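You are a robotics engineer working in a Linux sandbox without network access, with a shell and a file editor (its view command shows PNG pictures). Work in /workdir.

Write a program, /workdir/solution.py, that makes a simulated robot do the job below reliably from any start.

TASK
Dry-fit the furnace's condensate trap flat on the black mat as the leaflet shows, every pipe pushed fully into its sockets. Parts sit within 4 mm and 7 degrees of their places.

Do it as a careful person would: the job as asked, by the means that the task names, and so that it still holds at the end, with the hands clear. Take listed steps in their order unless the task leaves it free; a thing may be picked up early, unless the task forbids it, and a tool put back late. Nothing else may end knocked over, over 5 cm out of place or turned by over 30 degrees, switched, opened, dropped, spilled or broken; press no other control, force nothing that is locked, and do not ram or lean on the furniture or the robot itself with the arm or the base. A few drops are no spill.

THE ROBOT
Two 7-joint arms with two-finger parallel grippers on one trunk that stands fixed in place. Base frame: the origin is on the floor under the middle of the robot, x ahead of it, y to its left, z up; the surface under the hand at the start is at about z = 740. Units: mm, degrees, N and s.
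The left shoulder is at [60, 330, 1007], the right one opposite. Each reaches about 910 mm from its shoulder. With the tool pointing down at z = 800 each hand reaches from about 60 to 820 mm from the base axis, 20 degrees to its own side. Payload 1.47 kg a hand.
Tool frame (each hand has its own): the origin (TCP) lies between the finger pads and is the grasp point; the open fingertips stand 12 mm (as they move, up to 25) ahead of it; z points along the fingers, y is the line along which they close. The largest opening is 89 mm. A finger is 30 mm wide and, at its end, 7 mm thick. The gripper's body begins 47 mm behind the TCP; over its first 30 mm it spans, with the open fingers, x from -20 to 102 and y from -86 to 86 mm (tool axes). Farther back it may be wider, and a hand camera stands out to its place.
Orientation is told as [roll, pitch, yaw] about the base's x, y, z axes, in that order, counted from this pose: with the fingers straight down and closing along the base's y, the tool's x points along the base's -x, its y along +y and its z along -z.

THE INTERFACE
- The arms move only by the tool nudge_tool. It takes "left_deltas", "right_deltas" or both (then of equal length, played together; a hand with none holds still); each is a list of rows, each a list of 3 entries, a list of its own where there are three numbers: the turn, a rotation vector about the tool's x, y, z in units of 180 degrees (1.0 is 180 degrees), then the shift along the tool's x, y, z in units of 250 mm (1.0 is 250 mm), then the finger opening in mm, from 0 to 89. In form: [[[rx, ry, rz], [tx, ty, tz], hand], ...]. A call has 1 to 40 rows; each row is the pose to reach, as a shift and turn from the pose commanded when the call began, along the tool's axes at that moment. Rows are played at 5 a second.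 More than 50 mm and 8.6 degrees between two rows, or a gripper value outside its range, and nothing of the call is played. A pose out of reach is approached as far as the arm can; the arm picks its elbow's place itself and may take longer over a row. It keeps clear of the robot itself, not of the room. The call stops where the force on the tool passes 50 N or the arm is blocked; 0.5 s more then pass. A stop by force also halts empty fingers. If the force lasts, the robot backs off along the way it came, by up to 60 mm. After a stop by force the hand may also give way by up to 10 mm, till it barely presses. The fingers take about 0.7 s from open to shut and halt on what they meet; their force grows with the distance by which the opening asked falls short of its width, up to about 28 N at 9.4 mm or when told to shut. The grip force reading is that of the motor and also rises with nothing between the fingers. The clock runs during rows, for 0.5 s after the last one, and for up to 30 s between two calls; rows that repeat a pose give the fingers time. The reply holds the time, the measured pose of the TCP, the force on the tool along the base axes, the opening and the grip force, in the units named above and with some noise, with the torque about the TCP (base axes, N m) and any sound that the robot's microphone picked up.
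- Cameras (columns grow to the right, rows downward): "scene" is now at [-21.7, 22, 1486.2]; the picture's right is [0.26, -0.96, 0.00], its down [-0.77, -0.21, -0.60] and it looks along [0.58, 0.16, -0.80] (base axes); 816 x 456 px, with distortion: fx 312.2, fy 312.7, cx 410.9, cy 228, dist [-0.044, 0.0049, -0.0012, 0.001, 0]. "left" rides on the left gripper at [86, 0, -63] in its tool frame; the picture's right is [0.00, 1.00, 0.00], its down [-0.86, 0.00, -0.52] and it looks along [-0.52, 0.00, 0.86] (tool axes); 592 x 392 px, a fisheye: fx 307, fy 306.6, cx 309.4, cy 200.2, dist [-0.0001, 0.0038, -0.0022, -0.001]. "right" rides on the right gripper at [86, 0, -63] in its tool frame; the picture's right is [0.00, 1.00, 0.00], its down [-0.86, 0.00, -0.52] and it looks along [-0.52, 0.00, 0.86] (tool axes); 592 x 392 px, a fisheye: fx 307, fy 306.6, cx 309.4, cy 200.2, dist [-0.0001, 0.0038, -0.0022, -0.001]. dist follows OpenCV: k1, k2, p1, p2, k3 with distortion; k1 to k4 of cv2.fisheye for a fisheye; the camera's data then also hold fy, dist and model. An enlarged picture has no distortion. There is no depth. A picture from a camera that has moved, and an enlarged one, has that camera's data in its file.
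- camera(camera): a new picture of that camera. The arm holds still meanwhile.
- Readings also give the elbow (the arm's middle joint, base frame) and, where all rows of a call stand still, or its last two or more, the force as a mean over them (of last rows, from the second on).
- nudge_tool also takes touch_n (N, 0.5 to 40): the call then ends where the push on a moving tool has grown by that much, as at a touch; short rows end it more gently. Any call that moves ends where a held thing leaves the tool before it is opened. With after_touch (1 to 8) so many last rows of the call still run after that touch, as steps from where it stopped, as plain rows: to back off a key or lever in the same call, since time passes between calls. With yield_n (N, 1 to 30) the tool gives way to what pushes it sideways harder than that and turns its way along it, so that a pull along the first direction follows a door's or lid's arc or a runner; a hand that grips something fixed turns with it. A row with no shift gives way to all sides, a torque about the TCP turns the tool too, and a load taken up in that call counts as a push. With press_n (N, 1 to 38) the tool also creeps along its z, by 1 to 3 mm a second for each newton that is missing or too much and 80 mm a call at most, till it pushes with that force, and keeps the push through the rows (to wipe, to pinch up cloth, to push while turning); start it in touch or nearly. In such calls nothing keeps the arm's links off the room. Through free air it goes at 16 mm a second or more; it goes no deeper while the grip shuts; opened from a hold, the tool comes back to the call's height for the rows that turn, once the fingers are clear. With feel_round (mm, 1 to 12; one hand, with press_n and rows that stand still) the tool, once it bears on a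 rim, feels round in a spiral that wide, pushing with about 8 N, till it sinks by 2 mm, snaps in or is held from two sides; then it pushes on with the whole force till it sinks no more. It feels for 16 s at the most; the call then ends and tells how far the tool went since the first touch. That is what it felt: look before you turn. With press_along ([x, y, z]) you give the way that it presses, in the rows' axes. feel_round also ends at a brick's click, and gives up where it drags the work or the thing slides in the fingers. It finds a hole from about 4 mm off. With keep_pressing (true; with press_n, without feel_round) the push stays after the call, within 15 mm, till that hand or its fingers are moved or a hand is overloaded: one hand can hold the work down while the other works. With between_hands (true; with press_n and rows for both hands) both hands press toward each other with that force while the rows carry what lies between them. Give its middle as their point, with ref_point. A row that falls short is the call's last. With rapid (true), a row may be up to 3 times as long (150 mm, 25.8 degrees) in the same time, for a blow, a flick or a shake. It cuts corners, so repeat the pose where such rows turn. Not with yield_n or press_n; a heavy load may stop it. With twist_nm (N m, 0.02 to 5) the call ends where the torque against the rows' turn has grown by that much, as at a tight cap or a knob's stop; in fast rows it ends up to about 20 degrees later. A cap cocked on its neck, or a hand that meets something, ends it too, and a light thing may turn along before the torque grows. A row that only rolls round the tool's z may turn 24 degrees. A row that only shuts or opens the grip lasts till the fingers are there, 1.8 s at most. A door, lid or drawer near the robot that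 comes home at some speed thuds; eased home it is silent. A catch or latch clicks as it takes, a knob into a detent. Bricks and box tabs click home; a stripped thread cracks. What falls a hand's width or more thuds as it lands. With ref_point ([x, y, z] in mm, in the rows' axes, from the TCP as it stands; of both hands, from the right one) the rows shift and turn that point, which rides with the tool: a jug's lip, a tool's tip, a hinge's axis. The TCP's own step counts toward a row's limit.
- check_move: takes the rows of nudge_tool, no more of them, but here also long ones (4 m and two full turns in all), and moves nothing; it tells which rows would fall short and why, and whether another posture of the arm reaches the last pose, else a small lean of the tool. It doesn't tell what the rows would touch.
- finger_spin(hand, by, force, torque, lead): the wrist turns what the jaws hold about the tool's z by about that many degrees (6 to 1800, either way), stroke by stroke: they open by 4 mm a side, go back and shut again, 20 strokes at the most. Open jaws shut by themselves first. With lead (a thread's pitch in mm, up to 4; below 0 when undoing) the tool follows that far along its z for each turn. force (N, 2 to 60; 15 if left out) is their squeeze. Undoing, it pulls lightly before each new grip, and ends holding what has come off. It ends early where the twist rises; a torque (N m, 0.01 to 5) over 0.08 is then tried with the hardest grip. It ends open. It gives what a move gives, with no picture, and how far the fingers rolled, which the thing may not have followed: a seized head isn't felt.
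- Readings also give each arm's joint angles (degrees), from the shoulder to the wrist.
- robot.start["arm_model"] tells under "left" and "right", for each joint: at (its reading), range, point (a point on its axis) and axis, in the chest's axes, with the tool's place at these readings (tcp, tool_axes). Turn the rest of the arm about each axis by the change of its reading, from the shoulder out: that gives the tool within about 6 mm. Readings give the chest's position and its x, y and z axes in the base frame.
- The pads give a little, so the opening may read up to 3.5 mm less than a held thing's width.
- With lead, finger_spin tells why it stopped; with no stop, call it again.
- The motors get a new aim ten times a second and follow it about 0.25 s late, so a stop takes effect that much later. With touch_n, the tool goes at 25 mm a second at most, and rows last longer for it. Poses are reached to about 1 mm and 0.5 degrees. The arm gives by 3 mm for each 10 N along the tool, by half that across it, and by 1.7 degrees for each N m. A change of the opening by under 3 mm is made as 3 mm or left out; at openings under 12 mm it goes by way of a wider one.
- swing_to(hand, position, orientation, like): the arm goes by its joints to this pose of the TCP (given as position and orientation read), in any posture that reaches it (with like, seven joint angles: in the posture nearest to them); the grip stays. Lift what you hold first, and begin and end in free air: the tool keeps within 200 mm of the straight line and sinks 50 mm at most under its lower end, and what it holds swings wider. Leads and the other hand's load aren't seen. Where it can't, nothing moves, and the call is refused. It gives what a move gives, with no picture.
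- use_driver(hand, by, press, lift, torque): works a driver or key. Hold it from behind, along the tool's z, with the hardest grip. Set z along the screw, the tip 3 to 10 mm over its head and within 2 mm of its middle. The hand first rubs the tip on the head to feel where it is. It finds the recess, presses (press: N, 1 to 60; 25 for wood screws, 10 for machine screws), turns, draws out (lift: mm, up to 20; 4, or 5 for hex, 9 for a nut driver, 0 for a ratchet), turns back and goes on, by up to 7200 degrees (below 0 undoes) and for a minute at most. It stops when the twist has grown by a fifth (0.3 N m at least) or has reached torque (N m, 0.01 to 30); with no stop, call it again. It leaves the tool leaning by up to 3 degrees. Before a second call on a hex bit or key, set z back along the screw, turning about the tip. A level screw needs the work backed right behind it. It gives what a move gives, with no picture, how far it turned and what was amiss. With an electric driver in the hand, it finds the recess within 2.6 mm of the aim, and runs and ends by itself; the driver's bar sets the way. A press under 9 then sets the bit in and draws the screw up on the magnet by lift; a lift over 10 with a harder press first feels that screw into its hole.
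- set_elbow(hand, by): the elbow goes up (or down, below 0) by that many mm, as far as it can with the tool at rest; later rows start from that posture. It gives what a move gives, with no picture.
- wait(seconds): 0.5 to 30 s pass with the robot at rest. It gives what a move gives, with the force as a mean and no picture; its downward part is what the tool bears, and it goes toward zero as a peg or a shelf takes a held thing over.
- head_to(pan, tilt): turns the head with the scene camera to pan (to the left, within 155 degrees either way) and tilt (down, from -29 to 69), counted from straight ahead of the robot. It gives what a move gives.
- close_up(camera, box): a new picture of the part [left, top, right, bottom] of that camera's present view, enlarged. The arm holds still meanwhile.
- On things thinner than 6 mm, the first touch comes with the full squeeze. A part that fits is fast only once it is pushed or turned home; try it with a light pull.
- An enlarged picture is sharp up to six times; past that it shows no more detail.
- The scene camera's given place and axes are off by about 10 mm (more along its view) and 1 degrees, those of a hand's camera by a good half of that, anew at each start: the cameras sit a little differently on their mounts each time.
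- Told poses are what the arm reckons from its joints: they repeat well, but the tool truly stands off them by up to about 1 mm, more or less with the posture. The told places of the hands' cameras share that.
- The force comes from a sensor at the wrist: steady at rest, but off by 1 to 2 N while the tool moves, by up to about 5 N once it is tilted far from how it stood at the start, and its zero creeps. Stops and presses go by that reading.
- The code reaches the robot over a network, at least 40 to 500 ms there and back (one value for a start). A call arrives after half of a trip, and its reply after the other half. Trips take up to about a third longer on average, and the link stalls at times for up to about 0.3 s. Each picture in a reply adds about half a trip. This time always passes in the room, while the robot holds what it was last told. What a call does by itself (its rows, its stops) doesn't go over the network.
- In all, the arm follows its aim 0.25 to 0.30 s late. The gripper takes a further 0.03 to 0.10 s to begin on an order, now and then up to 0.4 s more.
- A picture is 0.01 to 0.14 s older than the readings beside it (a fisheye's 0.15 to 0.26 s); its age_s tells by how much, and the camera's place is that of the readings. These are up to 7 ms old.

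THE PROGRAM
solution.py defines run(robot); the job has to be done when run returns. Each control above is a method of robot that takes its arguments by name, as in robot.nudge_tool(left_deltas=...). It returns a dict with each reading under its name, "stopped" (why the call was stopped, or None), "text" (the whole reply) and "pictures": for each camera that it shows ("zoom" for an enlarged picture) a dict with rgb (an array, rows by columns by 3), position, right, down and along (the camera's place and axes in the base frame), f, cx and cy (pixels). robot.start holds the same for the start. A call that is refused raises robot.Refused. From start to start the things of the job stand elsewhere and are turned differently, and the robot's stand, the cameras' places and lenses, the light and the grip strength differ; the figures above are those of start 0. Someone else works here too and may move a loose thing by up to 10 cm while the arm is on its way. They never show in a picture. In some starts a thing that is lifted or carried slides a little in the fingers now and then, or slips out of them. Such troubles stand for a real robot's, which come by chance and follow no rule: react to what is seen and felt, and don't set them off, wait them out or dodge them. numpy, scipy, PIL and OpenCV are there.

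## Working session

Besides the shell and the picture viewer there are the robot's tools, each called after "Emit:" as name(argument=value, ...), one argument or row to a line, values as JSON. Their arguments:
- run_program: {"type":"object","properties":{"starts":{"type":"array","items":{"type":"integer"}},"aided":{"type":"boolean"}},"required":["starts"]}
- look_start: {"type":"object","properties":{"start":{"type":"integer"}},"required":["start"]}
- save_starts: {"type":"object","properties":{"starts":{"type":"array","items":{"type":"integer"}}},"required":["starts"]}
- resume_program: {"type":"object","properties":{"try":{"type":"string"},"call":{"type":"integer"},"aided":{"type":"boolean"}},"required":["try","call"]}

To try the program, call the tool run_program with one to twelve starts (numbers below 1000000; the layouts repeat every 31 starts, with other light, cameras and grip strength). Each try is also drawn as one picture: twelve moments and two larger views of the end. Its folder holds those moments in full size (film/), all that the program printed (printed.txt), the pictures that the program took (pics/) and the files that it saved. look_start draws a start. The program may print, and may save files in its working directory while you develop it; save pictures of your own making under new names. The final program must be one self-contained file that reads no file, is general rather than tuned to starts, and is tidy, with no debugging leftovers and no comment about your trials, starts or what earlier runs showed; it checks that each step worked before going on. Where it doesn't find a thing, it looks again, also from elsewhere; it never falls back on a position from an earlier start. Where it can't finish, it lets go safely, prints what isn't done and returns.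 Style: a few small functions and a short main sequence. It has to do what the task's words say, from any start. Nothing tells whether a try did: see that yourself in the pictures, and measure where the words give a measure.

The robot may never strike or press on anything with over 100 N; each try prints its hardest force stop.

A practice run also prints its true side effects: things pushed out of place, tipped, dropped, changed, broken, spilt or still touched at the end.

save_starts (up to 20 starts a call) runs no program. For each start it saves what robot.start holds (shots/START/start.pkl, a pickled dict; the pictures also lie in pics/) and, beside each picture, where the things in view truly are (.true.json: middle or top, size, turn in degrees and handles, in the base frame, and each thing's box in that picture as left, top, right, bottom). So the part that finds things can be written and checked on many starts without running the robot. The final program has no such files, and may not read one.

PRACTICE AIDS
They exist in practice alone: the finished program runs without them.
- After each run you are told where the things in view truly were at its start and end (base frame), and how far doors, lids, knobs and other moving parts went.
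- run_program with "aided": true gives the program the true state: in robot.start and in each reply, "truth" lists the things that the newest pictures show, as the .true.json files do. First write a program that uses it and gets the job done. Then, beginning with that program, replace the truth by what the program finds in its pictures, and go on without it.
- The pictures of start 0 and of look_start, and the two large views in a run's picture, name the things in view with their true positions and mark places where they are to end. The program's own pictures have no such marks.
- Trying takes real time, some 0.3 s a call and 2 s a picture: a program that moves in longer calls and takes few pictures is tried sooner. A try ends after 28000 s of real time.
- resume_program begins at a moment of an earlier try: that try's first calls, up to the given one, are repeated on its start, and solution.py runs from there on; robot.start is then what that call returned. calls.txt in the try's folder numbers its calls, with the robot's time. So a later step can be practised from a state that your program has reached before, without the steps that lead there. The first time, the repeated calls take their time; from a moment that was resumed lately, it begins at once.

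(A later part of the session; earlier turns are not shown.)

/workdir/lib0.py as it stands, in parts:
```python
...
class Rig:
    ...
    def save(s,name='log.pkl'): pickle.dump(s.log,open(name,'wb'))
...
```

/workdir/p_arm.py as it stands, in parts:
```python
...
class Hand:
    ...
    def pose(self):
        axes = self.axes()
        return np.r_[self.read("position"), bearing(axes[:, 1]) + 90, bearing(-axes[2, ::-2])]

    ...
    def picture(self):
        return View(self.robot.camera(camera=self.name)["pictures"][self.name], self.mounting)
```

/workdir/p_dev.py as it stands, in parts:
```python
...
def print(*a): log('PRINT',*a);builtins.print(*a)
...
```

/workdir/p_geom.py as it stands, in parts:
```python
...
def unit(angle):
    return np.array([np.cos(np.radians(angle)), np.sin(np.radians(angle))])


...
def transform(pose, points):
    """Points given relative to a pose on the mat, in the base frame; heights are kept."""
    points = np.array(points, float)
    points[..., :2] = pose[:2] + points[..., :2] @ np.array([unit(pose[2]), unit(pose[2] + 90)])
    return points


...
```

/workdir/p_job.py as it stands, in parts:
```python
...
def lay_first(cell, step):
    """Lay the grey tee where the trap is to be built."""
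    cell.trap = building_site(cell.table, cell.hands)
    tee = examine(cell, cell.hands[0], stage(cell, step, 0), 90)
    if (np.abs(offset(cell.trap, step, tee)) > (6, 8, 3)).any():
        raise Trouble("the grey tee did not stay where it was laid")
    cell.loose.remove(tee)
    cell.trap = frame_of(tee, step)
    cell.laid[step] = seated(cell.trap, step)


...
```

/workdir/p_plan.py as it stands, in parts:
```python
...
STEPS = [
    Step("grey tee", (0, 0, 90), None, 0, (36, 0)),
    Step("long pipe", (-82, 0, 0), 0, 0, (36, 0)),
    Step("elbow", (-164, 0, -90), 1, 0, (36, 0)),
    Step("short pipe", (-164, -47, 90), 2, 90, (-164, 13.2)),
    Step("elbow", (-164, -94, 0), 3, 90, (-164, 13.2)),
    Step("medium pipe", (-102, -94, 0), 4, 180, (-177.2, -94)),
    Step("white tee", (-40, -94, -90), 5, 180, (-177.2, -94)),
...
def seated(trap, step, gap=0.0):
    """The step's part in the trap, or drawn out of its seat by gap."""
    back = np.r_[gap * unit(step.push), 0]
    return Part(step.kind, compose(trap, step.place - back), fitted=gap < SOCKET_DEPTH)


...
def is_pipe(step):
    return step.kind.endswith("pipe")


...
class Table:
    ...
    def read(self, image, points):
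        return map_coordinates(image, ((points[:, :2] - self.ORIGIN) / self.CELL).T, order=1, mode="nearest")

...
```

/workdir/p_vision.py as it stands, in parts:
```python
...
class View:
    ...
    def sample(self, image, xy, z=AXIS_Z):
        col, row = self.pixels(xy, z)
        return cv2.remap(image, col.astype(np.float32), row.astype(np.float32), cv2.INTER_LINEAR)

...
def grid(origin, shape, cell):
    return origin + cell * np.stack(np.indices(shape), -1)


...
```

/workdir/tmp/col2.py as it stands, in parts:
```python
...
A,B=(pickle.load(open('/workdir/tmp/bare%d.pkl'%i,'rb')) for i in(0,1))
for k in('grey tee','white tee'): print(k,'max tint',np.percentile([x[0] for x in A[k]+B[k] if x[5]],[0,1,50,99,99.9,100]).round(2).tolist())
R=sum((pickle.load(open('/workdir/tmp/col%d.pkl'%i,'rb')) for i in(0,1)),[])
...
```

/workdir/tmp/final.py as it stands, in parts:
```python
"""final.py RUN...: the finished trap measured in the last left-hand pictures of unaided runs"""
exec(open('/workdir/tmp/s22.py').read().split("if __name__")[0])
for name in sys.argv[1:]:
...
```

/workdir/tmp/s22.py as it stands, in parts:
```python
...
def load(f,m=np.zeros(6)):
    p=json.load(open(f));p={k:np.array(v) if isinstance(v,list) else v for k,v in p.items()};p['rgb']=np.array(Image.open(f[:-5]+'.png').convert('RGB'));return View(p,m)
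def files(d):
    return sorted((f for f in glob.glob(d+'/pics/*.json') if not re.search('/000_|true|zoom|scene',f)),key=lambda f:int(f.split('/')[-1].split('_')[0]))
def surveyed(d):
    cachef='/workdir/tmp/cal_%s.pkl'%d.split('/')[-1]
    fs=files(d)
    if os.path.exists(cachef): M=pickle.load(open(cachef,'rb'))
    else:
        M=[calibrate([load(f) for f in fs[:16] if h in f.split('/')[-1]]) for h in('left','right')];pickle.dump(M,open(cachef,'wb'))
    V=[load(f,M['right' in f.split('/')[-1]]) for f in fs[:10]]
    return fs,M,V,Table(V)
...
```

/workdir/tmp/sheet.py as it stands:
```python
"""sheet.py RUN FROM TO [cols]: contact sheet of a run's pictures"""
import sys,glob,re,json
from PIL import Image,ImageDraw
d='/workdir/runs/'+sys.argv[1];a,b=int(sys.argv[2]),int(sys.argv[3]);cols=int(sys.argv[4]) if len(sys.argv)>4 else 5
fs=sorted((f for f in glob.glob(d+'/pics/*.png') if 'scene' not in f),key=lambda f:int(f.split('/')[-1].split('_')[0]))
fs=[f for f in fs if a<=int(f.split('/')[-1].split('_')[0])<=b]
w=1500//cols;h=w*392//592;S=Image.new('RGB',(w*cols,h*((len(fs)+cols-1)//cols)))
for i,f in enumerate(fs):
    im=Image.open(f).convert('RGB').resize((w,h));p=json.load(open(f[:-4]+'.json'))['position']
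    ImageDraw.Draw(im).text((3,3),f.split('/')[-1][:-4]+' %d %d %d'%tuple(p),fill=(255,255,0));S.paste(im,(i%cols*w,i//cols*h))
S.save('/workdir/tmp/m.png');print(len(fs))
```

Emit:
run_program(
  starts=[53,149,61,115,156,161,163,165,168,171,178,182],
)

```text
start 53: the program ran to its end; ended at 2326 s after 1114 calls; force stops 0; side effects: none; picture: runs/037_start53/film.png
truly, at the start (base frame, mm): grey trap tee middle [543.0, 36.0, 757.0], turned 54.0 degrees; long drain pipe middle [424.0, 336.0, 753.0], turned -89.0 degrees; trap elbow middle [524.0, -335.0, 757.0], turned 113.0 degrees; short drain pipe middle [575.0, 189.0, 753.0], turned -68.0 degrees; trap elbow middle [519.0, -230.0, 757.0], turned -138.0 degrees; medium drain pipe middle [430.0, 255.0, 753.0], turned -101.0 degrees; white trap tee middle [540.0, -131.0, 757.0], turned 40.0 degrees; medium drain pipe middle [464.0, 134.0, 753.0], turned -125.0 degrees; short drain pipe middle [651.0, 278.0, 753.0], turned -101.0 degrees; hose barb middle [514.0, -453.0, 757.0], turned -60.0 degrees; short drain pipe middle [563.0, 372.0, 753.0], turned -93.0 degrees; cleanout cap middle [766.0, -210.0, 757.0], turned -96.0 degrees; short drain pipe middle [628.0, 87.0, 753.0], turned -19.0 degrees; threaded adapter middle [633.0, -441.0, 757.0], turned -57.0 degrees
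truly, at the end (base frame, mm): grey trap tee middle [546.0, 56.0, 757.0], turned 91.0 degrees; long drain pipe middle [464.0, 45.0, 756.0], turned 91.0 degrees; trap elbow middle [392.0, -41.0, 757.0], turned 1.0 degrees; short drain pipe middle [382.0, -4.0, 756.0], turned 180.0 degrees; trap elbow middle [392.0, 34.0, 757.0], turned -89.0 degrees; medium drain pipe middle [444.0, -50.0, 756.0], turned -89.0 degrees; white trap tee middle [507.0, -59.0, 757.0], turned -89.0 degrees; medium drain pipe middle [569.0, -48.0, 755.0], turned -90.0 degrees; short drain pipe middle [546.0, 93.0, 756.0], turned -180.0 degrees; hose barb middle [507.0, -131.0, 757.0], turned 91.0 degrees; short drain pipe middle [593.0, 47.0, 756.0], turned -89.0 degrees; cleanout cap middle [616.0, 48.0, 757.0], turned -89.0 degrees; short drain pipe middle [507.0, -96.0, 756.0], turned -179.0 degrees; threaded adapter middle [545.0, 127.0, 757.0], turned -179.0 degrees

start 149: the program ran to its end; ended at 3269 s after 1643 calls; force stops 0; side effects: none; picture: runs/037_start149/film.png
truly, at the start (base frame, mm): grey trap tee middle [482.0, 130.0, 757.0], turned -20.0 degrees; long drain pipe middle [529.0, 579.0, 753.0], turned -66.0 degrees; trap elbow middle [527.0, -121.0, 757.0], turned 29.0 degrees; short drain pipe middle [566.0, 368.0, 753.0], turned -59.0 degrees; trap elbow middle [566.0, -23.0, 757.0], turned 22.0 degrees; medium drain pipe middle [467.0, 486.0, 753.0], turned -82.0 degrees; white trap tee middle [795.0, -1.0, 757.0], turned -79.0 degrees; medium drain pipe middle [457.0, 323.0, 753.0], turned -89.0 degrees; short drain pipe middle [649.0, 441.0, 753.0], turned -66.0 degrees; hose barb middle [525.0, -258.0, 757.0], turned -63.0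 degrees; short drain pipe middle [741.0, 532.0, 753.0], turned -121.0 degrees; cleanout cap middle [702.0, -112.0, 757.0], turned -61.0 degrees; short drain pipe middle [815.0, 367.0, 753.0], turned 35.0 degrees; threaded adapter middle [755.0, -190.0, 757.0], turned -114.0 degrees
truly, at the end (base frame, mm): grey trap tee middle [593.0, 52.0, 757.0], turned 91.0 degrees; long drain pipe middle [511.0, 41.0, 756.0], turned -89.0 degrees; trap elbow middle [439.0, 30.0, 757.0], turned -89.0 degrees; short drain pipe middle [430.0, -8.0, 756.0], turned 180.0 degrees; trap elbow middle [439.0, -45.0, 757.0], turned 0.0 degrees; medium drain pipe middle [618.0, -50.0, 755.0], turned -89.0 degrees; white trap tee middle [555.0, -62.0, 757.0], turned -88.0 degrees; medium drain pipe middle [492.0, -54.0, 756.0], turned -88.0 degrees; short drain pipe middle [593.0, 90.0, 756.0], turned 178.0 degrees; hose barb middle [557.0, -134.0, 757.0], turned 111.0 degrees; short drain pipe middle [641.0, 43.0, 756.0], turned -89.0 degrees; cleanout cap middle [665.0, 44.0, 757.0], turned -89.0 degrees; short drain pipe middle [556.0, -99.0, 756.0], turned -177.0 degrees; threaded adapter middle [594.0, 124.0, 757.0], turned -1.0 degrees

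start 61: the program ran to its end; ended at 2104 s after 884 calls; force stops 0; side effects: none; picture: runs/037_start61/film.png
truly, at the start (base frame, mm): grey trap tee middle [424.0, -42.0, 757.0], turned -32.0 degrees; long drain pipe middle [382.0, 450.0, 753.0], turned -80.0 degrees; trap elbow middle [538.0, -436.0, 757.0], turned 145.0 degrees; short drain pipe middle [503.0, 220.0, 753.0], turned -106.0 degrees; trap elbow middle [474.0, -233.0, 757.0], turned -19.0 degrees; medium drain pipe middle [377.0, 364.0, 753.0], turned -109.0 degrees; white trap tee middle [520.0, 92.0, 757.0], turned 90.0 degrees; medium drain pipe middle [403.0, 278.0, 753.0], turned -102.0 degrees; short drain pipe middle [585.0, 235.0, 753.0], turned -65.0 degrees; hose barb middle [546.0, -315.0, 757.0], turned -56.0 degrees; short drain pipe middle [674.0, 415.0, 753.0], turned -92.0 degrees; cleanout cap middle [590.0, -248.0, 757.0], turned -86.0 degrees; short drain pipe middle [564.0, 362.0, 753.0], turned -29.0 degrees; threaded adapter middle [620.0, -363.0, 757.0], turned -67.0 degrees; leaflet middle [749.0, 6.0, 873.0], turned -87.0 degrees
truly, at the end (base frame, mm): grey trap tee middle [518.0, 53.0, 757.0], turned 91.0 degrees; long drain pipe middle [436.0, 41.0, 756.0], turned -89.0 degrees; trap elbow middle [365.0, -45.0, 757.0], turned 0.0 degrees; short drain pipe middle [355.0, -7.0, 756.0], turned 180.0 degrees; trap elbow middle [364.0, 30.0, 757.0], turned -89.0 degrees; medium drain pipe middle [543.0, -52.0, 755.0], turned 90.0 degrees; white trap tee middle [479.0, -62.0, 757.0], turned -89.0 degrees; medium drain pipe middle [417.0, -53.0, 756.0], turned -88.0 degrees; short drain pipe middle [480.0, -100.0, 756.0], turned -179.0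 degrees; hose barb middle [480.0, -135.0, 757.0], turned 83.0 degrees; short drain pipe middle [565.0, 44.0, 756.0], turned 91.0 degrees; cleanout cap middle [588.0, 45.0, 757.0], turned -89.0 degrees; short drain pipe middle [518.0, 92.0, 756.0], turned 2.0 degrees; threaded adapter middle [517.0, 126.0, 757.0], turned 86.0 degrees

start 115: the program ran to its end; ended at 2593 s after 1183 calls; force stops 0; side effects: none; picture: runs/037_start115/film.png
truly, at the start (base frame, mm): grey trap tee middle [543.0, 36.0, 757.0], turned 54.0 degrees; long drain pipe middle [424.0, 336.0, 753.0], turned -89.0 degrees; trap elbow middle [524.0, -335.0, 757.0], turned 113.0 degrees; short drain pipe middle [575.0, 189.0, 753.0], turned -68.0 degrees; trap elbow middle [519.0, -230.0, 757.0], turned -138.0 degrees; medium drain pipe middle [430.0, 255.0, 753.0], turned -101.0 degrees; white trap tee middle [540.0, -131.0, 757.0], turned 40.0 degrees; medium drain pipe middle [464.0, 134.0, 753.0], turned -125.0 degrees; short drain pipe middle [651.0, 278.0, 753.0], turned -101.0 degrees; hose barb middle [514.0, -453.0, 757.0], turned -60.0 degrees; short drain pipe middle [563.0, 372.0, 753.0], turned -93.0 degrees; cleanout cap middle [766.0, -210.0, 757.0], turned -96.0 degrees; short drain pipe middle [628.0, 87.0, 753.0], turned -19.0 degrees; threaded adapter middle [633.0, -441.0, 757.0], turned -57.0 degrees
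truly, at the end (base frame, mm): grey trap tee middle [533.0, 62.0, 757.0], turned 92.0 degrees; long drain pipe middle [452.0, 50.0, 756.0], turned -89.0 degrees; trap elbow middle [382.0, -37.0, 757.0], turned 2.0 degrees; short drain pipe middle [371.0, 0.0, 756.0], turned -179.0 degrees; trap elbow middle [380.0, 38.0, 757.0], turned -87.0 degrees; medium drain pipe middle [435.0, -45.0, 756.0], turned -88.0 degrees; white trap tee middle [497.0, -53.0, 757.0], turned -88.0 degrees; medium drain pipe middle [559.0, -41.0, 755.0], turned -88.0 degrees; short drain pipe middle [533.0, 99.0, 756.0], turned -179.0 degrees; hose barb middle [499.0, -126.0, 757.0], turned -10.0 degrees; short drain pipe middle [581.0, 54.0, 756.0], turned -88.0 degrees; cleanout cap middle [604.0, 54.0, 757.0], turned -88.0 degrees; short drain pipe middle [498.0, -90.0, 756.0], turned 1.0 degrees; threaded adapter middle [532.0, 133.0, 757.0], turned 74.0 degrees

start 156: the program ran to its end; ended at 2265 s after 1085 calls; force stops 0; side effects: none; picture: runs/037_start156/film.png
truly, at the start (base frame, mm): grey trap tee middle [493.0, -104.0, 757.0], turned 136.0 degrees; long drain pipe middle [452.0, 472.0, 753.0], turned -73.0 degrees; trap elbow middle [455.0, 15.0, 757.0], turned 121.0 degrees; short drain pipe middle [524.0, 268.0, 753.0], turned -96.0 degrees; trap elbow middle [398.0, -343.0, 757.0], turned -157.0 degrees; medium drain pipe middle [480.0, 398.0, 753.0], turned -75.0 degrees; white trap tee middle [577.0, -451.0, 757.0], turned -130.0 degrees; medium drain pipe middle [430.0, 273.0, 753.0], turned -95.0 degrees; short drain pipe middle [619.0, 355.0, 753.0], turned -101.0 degrees; hose barb middle [518.0, -301.0, 757.0], turned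 -85.0 degrees; short drain pipe middle [714.0, 435.0, 753.0], turned -56.0 degrees; cleanout cap middle [588.0, -232.0, 757.0], turned -70.0 degrees; short drain pipe middle [704.0, 235.0, 753.0], turned 12.0 degrees; threaded adapter middle [590.0, -321.0, 757.0], turned -60.0 degrees; leaflet middle [773.0, -31.0, 873.0], turned -89.0 degrees
truly, at the end (base frame, mm): grey trap tee middle [550.0, 54.0, 757.0], turned 92.0 degrees; long drain pipe middle [469.0, 41.0, 756.0], turned -88.0 degrees; trap elbow middle [397.0, 28.0, 757.0], turned -86.0 degrees; short drain pipe middle [390.0, -10.0, 756.0], turned -176.0 degrees; trap elbow middle [401.0, -47.0, 757.0], turned 3.0 degrees; medium drain pipe middle [579.0, -49.0, 755.0], turned 92.0 degrees; white trap tee middle [516.0, -62.0, 757.0], turned -87.0 degrees; medium drain pipe middle [454.0, -55.0, 756.0], turned -87.0 degrees; short drain pipe middle [549.0, 92.0, 756.0], turned 1.0 degrees; hose barb middle [519.0, -134.0, 757.0], turned 76.0 degrees; short drain pipe middle [598.0, 46.0, 756.0], turned 92.0 degrees; cleanout cap middle [621.0, 47.0, 757.0], turned -88.0 degrees; short drain pipe middle [518.0, -99.0, 756.0], turned -178.0 degrees; threaded adapter middle [548.0, 125.0, 757.0], turned 92.0 degrees

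start 161: the program ran to its end; ended at 2300 s after 1055 calls; force stops 0; side effects: none; picture: runs/037_start161/film.png
truly, at the start (base frame, mm): grey trap tee middle [606.0, 114.0, 757.0], turned -166.0 degrees; long drain pipe middle [502.0, 404.0, 753.0], turned -85.0 degrees; trap elbow middle [434.0, -71.0, 757.0], turned -51.0 degrees; short drain pipe middle [637.0, 192.0, 753.0], turned -98.0 degrees; trap elbow middle [695.0, -199.0, 757.0], turned -49.0 degrees; medium drain pipe middle [457.0, 319.0, 753.0], turned -85.0 degrees; white trap tee middle [454.0, 68.0, 757.0], turned -133.0 degrees; medium drain pipe middle [465.0, 257.0, 753.0], turned -103.0 degrees; short drain pipe middle [592.0, 292.0, 753.0], turned -66.0 degrees; hose barb middle [605.0, -357.0, 757.0], turned -84.0 degrees; short drain pipe middle [672.0, 321.0, 753.0], turned -87.0 degrees; cleanout cap middle [537.0, -146.0, 757.0], turned -73.0 degrees; short drain pipe middle [715.0, 227.0, 753.0], turned -4.0 degrees; threaded adapter middle [580.0, -245.0, 757.0], turned -60.0 degrees
truly, at the end (base frame, mm): grey trap tee middle [548.0, 52.0, 757.0], turned 91.0 degrees; long drain pipe middle [466.0, 41.0, 756.0], turned -89.0 degrees; trap elbow middle [394.0, 30.0, 757.0], turned -90.0 degrees; short drain pipe middle [384.0, -7.0, 756.0], turned 179.0 degrees; trap elbow middle [393.0, -45.0, 757.0], turned 1.0 degrees; medium drain pipe middle [572.0, -51.0, 755.0], turned -90.0 degrees; white trap tee middle [508.0, -62.0, 757.0], turned -89.0 degrees; medium drain pipe middle [446.0, -53.0, 756.0], turned -88.0 degrees; short drain pipe middle [548.0, 89.0, 756.0], turned 0.0 degrees; hose barb middle [509.0, -134.0, 757.0], turned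 92.0 degrees; short drain pipe middle [595.0, 42.0, 756.0], turned -89.0 degrees; cleanout cap middle [618.0, 43.0, 757.0], turned -89.0 degrees; short drain pipe middle [509.0, -99.0, 756.0], turned -179.0 degrees; threaded adapter middle [548.0, 123.0, 757.0], turned 88.0 degrees

start 163: the program ran to its end; ended at 1940 s after 889 calls; force stops 0; side effects: none; picture: runs/037_start163/film.png
truly, at the start (base frame, mm): grey trap tee middle [614.0, 146.0, 757.0], turned -56.0 degrees; long drain pipe middle [475.0, 451.0, 753.0], turned -112.0 degrees; trap elbow middle [468.0, -4.0, 757.0], turned -25.0 degrees; short drain pipe middle [544.0, 280.0, 753.0], turned -115.0 degrees; trap elbow middle [482.0, -119.0, 757.0], turned 141.0 degrees; medium drain pipe middle [514.0, 363.0, 753.0], turned -58.0 degrees; white trap tee middle [656.0, 19.0, 757.0], turned -131.0 degrees; medium drain pipe middle [419.0, 179.0, 753.0], turned -79.0 degrees; short drain pipe middle [612.0, 356.0, 753.0], turned -63.0 degrees; hose barb middle [432.0, -274.0, 757.0], turned -92.0 degrees; short drain pipe middle [732.0, 409.0, 753.0], turned -75.0 degrees; cleanout cap middle [564.0, -220.0, 757.0], turned -64.0 degrees; short drain pipe middle [644.0, 261.0, 753.0], turned 9.0 degrees; threaded adapter middle [733.0, -333.0, 757.0], turned -99.0 degrees
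truly, at the end (base frame, mm): grey trap tee middle [550.0, 49.0, 757.0], turned 91.0 degrees; long drain pipe middle [469.0, 37.0, 756.0], turned -89.0 degrees; trap elbow middle [397.0, -49.0, 757.0], turned 1.0 degrees; short drain pipe middle [387.0, -12.0, 756.0], turned -180.0 degrees; trap elbow middle [396.0, 26.0, 757.0], turned -89.0 degrees; medium drain pipe middle [575.0, -54.0, 755.0], turned -89.0 degrees; white trap tee middle [513.0, -65.0, 757.0], turned -89.0 degrees; medium drain pipe middle [450.0, -57.0, 756.0], turned -88.0 degrees; short drain pipe middle [550.0, 88.0, 756.0], turned -179.0 degrees; hose barb middle [515.0, -138.0, 757.0], turned 101.0 degrees; short drain pipe middle [598.0, 41.0, 756.0], turned -88.0 degrees; cleanout cap middle [621.0, 41.0, 757.0], turned -88.0 degrees; short drain pipe middle [514.0, -102.0, 756.0], turned -178.0 degrees; threaded adapter middle [549.0, 122.0, 757.0], turned 90.0 degrees

start 165: the program ran to its end; ended at 2088 s after 1026 calls; force stops 0; side effects: none; picture: runs/037_start165/film.png
truly, at the start (base frame, mm): grey trap tee middle [391.0, -100.0, 757.0], turned -76.0 degrees; long drain pipe middle [504.0, 359.0, 753.0], turned -77.0 degrees; trap elbow middle [583.0, -227.0, 757.0], turned -15.0 degrees; short drain pipe middle [606.0, 67.0, 753.0], turned -88.0 degrees; trap elbow middle [446.0, -244.0, 757.0], turned -146.0 degrees; medium drain pipe middle [404.0, 236.0, 753.0], turned -89.0 degrees; white trap tee middle [495.0, -65.0, 757.0], turned 77.0 degrees; medium drain pipe middle [435.0, 91.0, 753.0], turned -92.0 degrees; short drain pipe middle [607.0, 259.0, 753.0], turned -55.0 degrees; hose barb middle [454.0, -393.0, 757.0], turned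 -89.0 degrees; short drain pipe middle [508.0, 203.0, 753.0], turned -118.0 degrees; cleanout cap middle [639.0, -296.0, 757.0], turned -68.0 degrees; short drain pipe middle [643.0, 178.0, 753.0], turned 2.0 degrees; threaded adapter middle [740.0, -388.0, 757.0], turned -112.0 degrees
truly, at the end (base frame, mm): grey trap tee middle [538.0, 55.0, 757.0], turned 92.0 degrees; long drain pipe middle [456.0, 42.0, 756.0], turned -88.0 degrees; trap elbow middle [386.0, -45.0, 757.0], turned 2.0 degrees; short drain pipe middle [585.0, 47.0, 756.0], turned -88.0 degrees; trap elbow middle [384.0, 30.0, 757.0], turned -88.0 degrees; medium drain pipe middle [439.0, -52.0, 756.0], turned -88.0 degrees; white trap tee middle [501.0, -60.0, 757.0], turned -88.0 degrees; medium drain pipe middle [563.0, -48.0, 755.0], turned -88.0 degrees; short drain pipe middle [537.0, 93.0, 756.0], turned 0.0 degrees; hose barb middle [503.0, -132.0, 757.0], turned 66.0 degrees; short drain pipe middle [376.0, -8.0, 756.0], turned -178.0 degrees; cleanout cap middle [608.0, 48.0, 757.0], turned -88.0 degrees; short drain pipe middle [502.0, -97.0, 756.0], turned -179.0 degrees; threaded adapter middle [538.0, 128.0, 757.0], turned 78.0 degrees

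start 168: the program ran to its end; ended at 2790 s after 1301 calls; force stops 0; side effects: none; picture: runs/037_start168/film.png
truly, at the start (base frame, mm): grey trap tee middle [645.0, 139.0, 757.0], turned -47.0 degrees; long drain pipe middle [438.0, 560.0, 753.0], turned -79.0 degrees; trap elbow middle [492.0, -62.0, 757.0], turned 8.0 degrees; short drain pipe middle [506.0, 381.0, 753.0], turned -120.0 degrees; trap elbow middle [709.0, -25.0, 757.0], turned 46.0 degrees; medium drain pipe middle [420.0, 480.0, 753.0], turned -124.0 degrees; white trap tee middle [524.0, 134.0, 757.0], turned 134.0 degrees; medium drain pipe middle [442.0, 307.0, 753.0], turned -76.0 degrees; short drain pipe middle [623.0, 437.0, 753.0], turned -125.0 degrees; hose barb middle [488.0, -248.0, 757.0], turned -52.0 degrees; short drain pipe middle [611.0, 502.0, 753.0], turned -91.0 degrees; cleanout cap middle [670.0, -162.0, 757.0], turned -124.0 degrees; short drain pipe middle [681.0, 341.0, 753.0], turned 33.0 degrees; threaded adapter middle [589.0, -243.0, 757.0], turned -88.0 degrees
truly, at the end (base frame, mm): grey trap tee middle [549.0, 58.0, 757.0], turned 90.0 degrees; long drain pipe middle [467.0, 48.0, 756.0], turned -90.0 degrees; trap elbow middle [395.0, 38.0, 757.0], turned -90.0 degrees; short drain pipe middle [385.0, 1.0, 756.0], turned 180.0 degrees; trap elbow middle [394.0, -37.0, 757.0], turned -1.0 degrees; medium drain pipe middle [573.0, -47.0, 755.0], turned 89.0 degrees; white trap tee middle [509.0, -56.0, 757.0], turned -90.0 degrees; medium drain pipe middle [447.0, -46.0, 756.0], turned -90.0 degrees; short drain pipe middle [550.0, 96.0, 756.0], turned 179.0 degrees; hose barb middle [509.0, -129.0, 757.0], turned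 -95.0 degrees; short drain pipe middle [596.0, 48.0, 756.0], turned -90.0 degrees; cleanout cap middle [619.0, 48.0, 757.0], turned -90.0 degrees; short drain pipe middle [509.0, -94.0, 756.0], turned 180.0 degrees; threaded adapter middle [550.0, 130.0, 757.0], turned 86.0 degrees

start 171: the program ran to its end; ended at 2708 s after 1124 calls; force stops 0; side effects: none; picture: runs/037_start171/film.png
truly, at the start (base frame, mm): grey trap tee middle [597.0, -170.0, 757.0], turned -43.0 degrees; long drain pipe middle [428.0, 390.0, 753.0], turned -88.0 degrees; trap elbow middle [445.0, -168.0, 757.0], turned 168.0 degrees; short drain pipe middle [660.0, 183.0, 753.0], turned -99.0 degrees; trap elbow middle [343.0, -411.0, 757.0], turned 41.0 degrees; medium drain pipe middle [418.0, 182.0, 753.0], turned -106.0 degrees; white trap tee middle [675.0, -395.0, 757.0], turned -21.0 degrees; medium drain pipe middle [473.0, 246.0, 753.0], turned -96.0 degrees; short drain pipe middle [549.0, 322.0, 753.0], turned -80.0 degrees; hose barb middle [454.0, -362.0, 757.0], turned -99.0 degrees; short drain pipe middle [649.0, 401.0, 753.0], turned -67.0 degrees; cleanout cap middle [503.0, -239.0, 757.0], turned -53.0 degrees; short drain pipe middle [624.0, 314.0, 753.0], turned -30.0 degrees; threaded adapter middle [562.0, -365.0, 757.0], turned -79.0 degrees; leaflet middle [760.0, -75.0, 873.0], turned -90.0 degrees
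truly, at the end (base frame, mm): grey trap tee middle [519.0, 55.0, 757.0], turned 91.0 degrees; long drain pipe middle [437.0, 45.0, 756.0], turned -89.0 degrees; trap elbow middle [365.0, 33.0, 757.0], turned -88.0 degrees; short drain pipe middle [356.0, -5.0, 756.0], turned 1.0 degrees; trap elbow middle [366.0, -42.0, 757.0], turned 1.0 degrees; medium drain pipe middle [419.0, -50.0, 756.0], turned -89.0 degrees; white trap tee middle [481.0, -58.0, 757.0], turned -89.0 degrees; medium drain pipe middle [544.0, -47.0, 755.0], turned 91.0 degrees; short drain pipe middle [482.0, -96.0, 756.0], turned -179.0 degrees; hose barb middle [483.0, -131.0, 757.0], turned 95.0 degrees; short drain pipe middle [566.0, 47.0, 757.0], turned -88.0 degrees; cleanout cap middle [590.0, 48.0, 757.0], turned -88.0 degrees; short drain pipe middle [518.0, 94.0, 756.0], turned 0.0 degrees; threaded adapter middle [518.0, 128.0, 757.0], turned 91.0 degrees

start 178: the program ran to its end; ended at 2228 s after 984 calls; force stops 0; side effects: none; picture: runs/037_start178/film.png
truly, at the start (base frame, mm): grey trap tee middle [606.0, 195.0, 757.0], turned 79.0 degrees; long drain pipe middle [570.0, 590.0, 753.0], turned -101.0 degrees; trap elbow middle [600.0, 81.0, 757.0], turned -19.0 degrees; short drain pipe middle [618.0, 370.0, 753.0], turned -125.0 degrees; trap elbow middle [540.0, -161.0, 757.0], turned -19.0 degrees; medium drain pipe middle [499.0, 322.0, 753.0], turned -57.0 degrees; white trap tee middle [524.0, -33.0, 757.0], turned -38.0 degrees; medium drain pipe middle [438.0, 396.0, 753.0], turned -77.0 degrees; short drain pipe middle [622.0, 462.0, 753.0], turned -68.0 degrees; hose barb middle [499.0, -264.0, 757.0], turned -79.0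 degrees; short drain pipe middle [602.0, 527.0, 753.0], turned -85.0 degrees; cleanout cap middle [607.0, -79.0, 757.0], turned -55.0 degrees; short drain pipe middle [702.0, 379.0, 753.0], turned -24.0 degrees; threaded adapter middle [716.0, -233.0, 757.0], turned -121.0 degrees; leaflet middle [780.0, 36.0, 873.0], turned -92.0 degrees
truly, at the end (base frame, mm): grey trap tee middle [545.0, 57.0, 757.0], turned 90.0 degrees; long drain pipe middle [463.0, 48.0, 756.0], turned -91.0 degrees; trap elbow middle [392.0, -36.0, 757.0], turned 0.0 degrees; short drain pipe middle [382.0, 1.0, 756.0], turned -179.0 degrees; trap elbow middle [391.0, 39.0, 757.0], turned -90.0 degrees; medium drain pipe middle [444.0, -46.0, 756.0], turned -90.0 degrees; white trap tee middle [506.0, -56.0, 757.0], turned -90.0 degrees; medium drain pipe middle [568.0, -46.0, 755.0], turned 90.0 degrees; short drain pipe middle [546.0, 95.0, 756.0], turned 180.0 degrees; hose barb middle [503.0, -129.0, 757.0], turned 30.0 degrees; short drain pipe middle [592.0, 47.0, 756.0], turned -90.0 degrees; cleanout cap middle [616.0, 47.0, 757.0], turned -90.0 degrees; short drain pipe middle [505.0, -94.0, 756.0], turned 14.0 degrees; threaded adapter middle [545.0, 129.0, 757.0], turned 88.0 degrees

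start 182: the program ran to its end; ended at 1698 s after 834 calls; force stops 0; side effects: none; picture: runs/037_start182/film.png
truly, at the start (base frame, mm): grey trap tee middle [479.0, -153.0, 757.0], turned -62.0 degrees; long drain pipe middle [439.0, 447.0, 753.0], turned -109.0 degrees; trap elbow middle [594.0, -140.0, 757.0], turned 119.0 degrees; short drain pipe middle [559.0, 199.0, 753.0], turned -60.0 degrees; trap elbow middle [605.0, -51.0, 757.0], turned 36.0 degrees; medium drain pipe middle [470.0, 364.0, 753.0], turned -119.0 degrees; white trap tee middle [440.0, -294.0, 757.0], turned 59.0 degrees; medium drain pipe middle [454.0, 256.0, 753.0], turned -128.0 degrees; short drain pipe middle [616.0, 340.0, 753.0], turned -59.0 degrees; hose barb middle [535.0, -364.0, 757.0], turned -80.0 degrees; short drain pipe middle [747.0, 396.0, 753.0], turned -72.0 degrees; cleanout cap middle [645.0, -257.0, 757.0], turned -88.0 degrees; short drain pipe middle [686.0, 186.0, 753.0], turned -27.0 degrees; threaded adapter middle [683.0, -336.0, 757.0], turned -124.0 degrees
truly, at the end (base frame, mm): grey trap tee middle [546.0, 60.0, 757.0], turned 91.0 degrees; long drain pipe middle [464.0, 48.0, 756.0], turned -88.0 degrees; trap elbow middle [392.0, -39.0, 757.0], turned 1.0 degrees; short drain pipe middle [383.0, -2.0, 756.0], turned 180.0 degrees; trap elbow middle [392.0, 36.0, 757.0], turned -88.0 degrees; medium drain pipe middle [570.0, -44.0, 755.0], turned -89.0 degrees; white trap tee middle [507.0, -55.0, 757.0], turned -89.0 degrees; medium drain pipe middle [445.0, -47.0, 756.0], turned -88.0 degrees; short drain pipe middle [545.0, 99.0, 756.0], turned 1.0 degrees; hose barb middle [510.0, -127.0, 757.0], turned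 101.0 degrees; short drain pipe middle [593.0, 52.0, 756.0], turned -89.0 degrees; cleanout cap middle [616.0, 52.0, 757.0], turned -89.0 degrees; short drain pipe middle [508.0, -92.0, 756.0], turned -178.0 degrees; threaded adapter middle [544.0, 133.0, 757.0], turned 88.0 degrees
```

```bash
cd /workdir
cat > tmp/t37.py <<'E'
exec(open('/workdir/tmp/s22.py').read().split("if __name__")[0])
# order as reported: G L E S E M W M S barb S cap S adapter ; x y yaw
D={53:"546 56 91,464 45 91,392 -41 1,382 -4 180,392 34 -89,444 -50 -89,507 -59 -89,569 -48 -90,546 93 -180,507 -131 91,593 47 -89,616 48 -89,507 -96 -179,545 127 -179",
149:"593 52 91,511 41 -89,439 30 -89,430 -8 180,439 -45 0,618 -50 -89,555 -62 -88,492 -54 -88,593 90 178,557 -134 111,641 43 -89,665 44 -89,556 -99 -177,594 124 -1",
61:"518 53 91,436 41 -89,365 -45 0,355 -7 180,364 30 -89,543 -52 90,479 -62 -89,417 -53 -88,480 -100 -179,480 -135 83,565 44 91,588 45 -89,518 92 2,517 126 86",
115:"533 62 92,452 50 -89,382 -37 2,371 0 -179,380 38 -87,435 -45 -88,497 -53 -88,559 -41 -88,533 99 -179,499 -126 -10,581 54 -88,604 54 -88,498 -90 1,532 133 74",
156:"550 54 92,469 41 -88,397 28 -86,390 -10 -176,401 -47 3,579 -49 92,516 -62 -87,454 -55 -87,549 92 1,519 -134 76,598 46 92,621 47 -88,518 -99 -178,548 125 92",
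161:"548 52 91,466 41 -89,394 30 -90,384 -7 179,393 -45 1,572 -51 -90,508 -62 -89,446 -53 -88,548 89 0,509 -134 92,595 42 -89,618 43 -89,509 -99 -179,548 123 88",
163:"550 49 91,469 37 -89,397 -49 1,387 -12 -180,396 26 -89,575 -54 -89,513 -65 -89,450 -57 -88,550 88 -179,515 -138 101,598 41 -88,621 41 -88,514 -102 -178,549 122 90",
165:"538 55 92,456 42 -88,386 -45 2,585 47 -88,384 30 -88,439 -52 -88,501 -60 -88,563 -48 -88,537 93 0,503 -132 66,376 -8 -178,608 48 -88,502 -97 -179,538 128 78",
168:"549 58 90,467 48 -90,395 38 -90,385 1 180,394 -37 -1,573 -47 89,509 -56 -90,447 -46 -90,550 96 179,509 -129 -95,596 48 -90,619 48 -90,509 -94 180,550 130 86",
171:"519 55 91,437 45 -89,365 33 -88,356 -5 1,366 -42 1,419 -50 -89,481 -58 -89,544 -47 91,482 -96 -179,483 -131 95,566 47 -88,590 48 -88,518 94 0,518 128 91",
178:"545 57 90,463 48 -91,392 -36 0,382 1 -179,391 39 -90,444 -46 -90,506 -56 -90,568 -46 90,546 95 180,503 -129 30,592 47 -90,616 47 -90,505 -94 14,545 129 88",
182:"546 60 91,464 48 -88,392 -39 1,383 -2 180,392 36 -88,570 -44 -89,507 -55 -89,445 -47 -88,545 99 1,510 -127 101,593 52 -89,616 52 -89,508 -92 -178,544 133 88"}
K=['grey tee','long pipe','elbow','short pipe','elbow','medium pipe','white tee','medium pipe','short pipe','barb','short pipe','cap','short pipe','adapter']
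MID={'grey tee':(9.7,0),'white tee':(9.7,0),'elbow':(9.7,9.7),'barb':(12,0),'adapter':(10.5,0)}
for k,s in D.items():
    T=[(n,np.array(x.split(),float)) for n,x in zip(K,s.split(','))]
    g=T[0][1];tg=np.r_[g[:2]-9.7*unit(g[2]),g[2]-90]
    want=lambda tr,st:transform(seated(tr,st).pose,MID.get(st.kind,(0,0)))
    got=[min((t for n,t in T if n==st.kind),key=lambda t:np.linalg.norm(t[:2]-want(tg,st))) for st in STEPS]
    f=lambda tr:np.array([t[:2]-want(tr,st) for t,st in zip(got,STEPS)])
    b=least_squares(lambda tr:f(tr).ravel(),tg).x
    e=np.linalg.norm(f(b),axis=1);eg=np.linalg.norm(f(tg),axis=1)
    ang=[]
    for t,st in zip(got,STEPS):
        if st.kind in('barb','adapter'): continue
        a=t[2]+90*(is_pipe(st) or st.kind=='cap')-seated(b,st).pose[2];ang.append((abs((a+90)%180-90),STEPS.index(st)))
    print(k,'best fit %.1f (step %d)  tee frame %.1f (step %d)  worst turn %.0f (step %d)'%(e.max(),e.argmax(),eg.max(),eg.argmax(),*max(ang)))
E
export OMP_NUM_THREADS=1; python3 tmp/t37.py; (python3 tmp/final.py 037_start{178,53,149,61,115,156} > tmp/f1.txt 2>&1 &  python3 tmp/final.py 037_start{161,163,165,168,171,182} > tmp/f2.txt 2>&1; wait); cut -c1-230 tmp/f1.txt tmp/f2.txt
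```

```text
53 best fit 1.3 (step 12)  tee frame 2.3 (step 13)  worst turn 1 (step 9)
149 best fit 2.1 (step 11)  tee frame 2.5 (step 11)  worst turn 3 (step 9)
61 best fit 2.6 (step 11)  tee frame 2.2 (step 11)  worst turn 1 (step 8)
115 best fit 1.0 (step 13)  tee frame 1.5 (step 11)  worst turn 1 (step 2)
156 best fit 1.5 (step 8)  tee frame 3.4 (step 8)  worst turn 2 (step 9)
161 best fit 1.8 (step 4)  tee frame 2.4 (step 4)  worst turn 2 (step 3)
163 best fit 2.0 (step 11)  tee frame 2.2 (step 11)  worst turn 1 (step 3)
165 best fit 3.3 (step 11)  tee frame 3.3 (step 11)  worst turn 2 (step 9)
168 best fit 2.0 (step 8)  tee frame 2.4 (step 8)  worst turn 1 (step 9)
171 best fit 1.4 (step 11)  tee frame 2.2 (step 11)  worst turn 1 (step 9)
178 best fit 2.1 (step 13)  tee frame 2.0 (step 13)  worst turn 14 (step 7)
182 best fit 2.4 (step 11)  tee frame 2.7 (step 4)  worst turn 1 (step 3)
037_start178 1041_left.json trap [545.6  47.9  -0.4] best 1.1 mm 2.4 deg | G-frame 1.7 mm 2.4 deg | min support 0.86 | 0:0.3,-0.2,-0 2:0.2,0.7,-0 4:0.4,-0.6,1 6:0.9,-0.2,0 8:0.2,-0.6,0 11:0.2,-0.1,2 12:-0.1,0.6,1 13:0.5,0.9,-2
037_start53 1170_left.json trap [546.4  45.4   0.6] best 1.3 mm 1.1 deg | G-frame 2.0 mm 1.4 deg | min support 0.91 | 0:-0.5,0.4,0 2:-0.2,-0.3,-0 4:0.9,1.0,-1 6:-0.4,0.4,1 8:-0.6,0.0,-0 11:0.7,0.7,0 12:0.6,-0.9,1 13:0.3,0.2,-1
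037_start149 1709_left.json trap [594.9  41.8   0.8] best 1.6 mm 1.9 deg | G-frame 2.1 mm 2.0 deg | min support 0.94 | 0:0.8,-0.1,0 2:-0.3,-0.1,-1 4:1.2,1.1,-1 6:-0.9,-0.1,1 8:-0.0,-1.1,1 11:-0.1,1.3,-2 12:0.9,-0.1,0 13:0.1,-0.3,1
037_start61 940_left.json trap [520.3  42.1   1. ] best 2.0 mm 0.6 deg | G-frame 1.7 mm 0.7 deg | min support 0.96 | 0:-0.2,0.3,0 2:-0.3,0.1,-0 4:0.8,1.0,-1 6:-0.2,0.3,0 8:0.1,0.4,-0 11:2.0,0.3,0 12:0.4,-0.9,0 13:1.1,0.4,0
037_start115 1242_left.json trap [534.   53.9   1.9] best 1.0 mm 1.5 deg | G-frame 1.9 mm 1.7 deg | min support 0.93 | 0:0.1,-0.0,-0 2:0.2,0.3,1 4:0.6,-0.1,0 6:0.3,-0.3,0 8:-0.6,-0.8,1 11:-0.5,0.7,-1 12:-0.0,-0.0,1 13:0.2,0.1,-1
037_start156 1142_left.json trap [550.1  42.2   2.5] best 1.3 mm 1.5 deg | G-frame 2.1 mm 1.3 deg | min support 0.92 | 0:0.5,0.2,-0 2:0.9,0.9,1 4:0.1,-0.2,-0 6:0.7,0.3,-0 8:0.2,0.0,-0 11:0.1,0.4,-1 12:-0.5,0.1,-1 13:0.4,-0.3,-0
037_start161 1112_left.json trap [547.7  42.5   0.6] best 1.6 mm 0.9 deg | G-frame 1.6 mm 1.1 deg | min support 0.88 | 0:-0.2,-0.2,0 2:-0.8,-0.3,-1 4:1.3,1.0,0 6:-0.6,-0.4,0 8:-0.1,-0.9,0 11:0.1,0.4,-0 12:0.2,0.0,0 13:-0.2,0.1,-0
037_start163 944_left.json trap [551.2  37.7   1.4] best 1.5 mm 0.9 deg | G-frame 1.7 mm 0.9 deg | min support 0.93 | 0:0.1,-0.2,-0 2:0.1,0.1,-1 4:0.7,1.1,0 6:0.0,-0.3,0 8:-0.1,-0.0,-0 11:1.4,0.6,-0 12:0.3,-0.1,1 13:0.6,-0.2,-0
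037_start165 1083_left.json trap [538.   44.6   1.7] best 1.9 mm 2.3 deg | G-frame 1.9 mm 2.5 deg | min support 0.90 | 0:0.1,0.3,0 2:-0.3,-0.3,-1 4:1.1,0.3,0 6:0.0,0.3,0 8:-0.9,-0.2,0 11:1.3,1.4,-2 12:0.2,-0.5,1 13:0.5,0.4,-1
037_start168 1362_left.json trap [548.1  48.2  -0.1] best 1.1 mm 0.5 deg | G-frame 1.1 mm 0.5 deg | min support 0.91 | 0:0.3,0.3,-0 2:-0.3,0.2,-0 4:0.4,0.2,-0 6:0.0,0.4,-0 8:0.3,0.4,-0 11:1.0,0.2,0 12:-0.2,-0.0,0 13:0.2,0.1,-0
037_start171 1183_left.json trap [519.9  46.8   1.2] best 1.0 mm 1.3 deg | G-frame 1.3 mm 1.5 deg | min support 0.89 | 0:0.2,-0.4,-0 2:0.1,0.1,1 4:0.5,0.4,0 6:-0.0,0.1,0 8:-0.5,-0.2,0 11:0.7,0.6,-0 12:0.7,-0.3,0 13:0.3,-0.1,-1
037_start182 888_left.json trap [544.7  51.    1.5] best 2.4 mm 1.1 deg | G-frame 2.2 mm 1.0 deg | min support 0.91 | 0:-0.4,0.8,0 2:-0.2,-0.0,0 4:1.1,1.0,-0 6:-0.5,0.3,-0 8:-0.5,0.5,-0 11:2.3,0.6,1 12:0.9,-0.7,0 13:0.8,0.1,0
```

```bash
cd /workdir; cat > tmp/ends.py <<'E'
exec(open('/workdir/tmp/s22.py').read().split("if __name__")[0])
L={l.split()[0]:np.array(l[l.index('[')+1:l.index(']')].split(),float) for l in open('/workdir/tmp/f1.txt').read().strip().split('\n')+open('/workdir/tmp/f2.txt').read().strip().split('\n')}
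ims=[]
for name,trap in L.items():
    fs=files('/workdir/runs/'+name);M=pickle.load(open('/workdir/tmp/cal_%s.pkl'%name,'rb'));v=load([f for f in fs if 'left' in f.split('/')[-1]][-1],M[0])
    xy=transform(trap,grid(np.array([-200.,-220]),(370,430),.82))
    im=np.ascontiguousarray(np.clip(v.sample(v.picture['rgb'].astype(np.float32),xy),0,255).astype(np.uint8)[::-1,::-1]);cv2.putText(im,name[9:],(5,20),0,.7,(255,255,0),2);ims.append(im)
Image.fromarray(np.vstack([np.hstack(ims[i:i+4]) for i in(0,4,8)])).save('/workdir/tmp/m.png')
E
python3 tmp/ends.py; python3 tmp/sheet.py 037_start178 985 1050 3 >/dev/null; cp tmp/m.png tmp/m3.png; python3 tmp/ends.py; cat runs/037_start*/printed.txt | wc -c
```

```text
0
```

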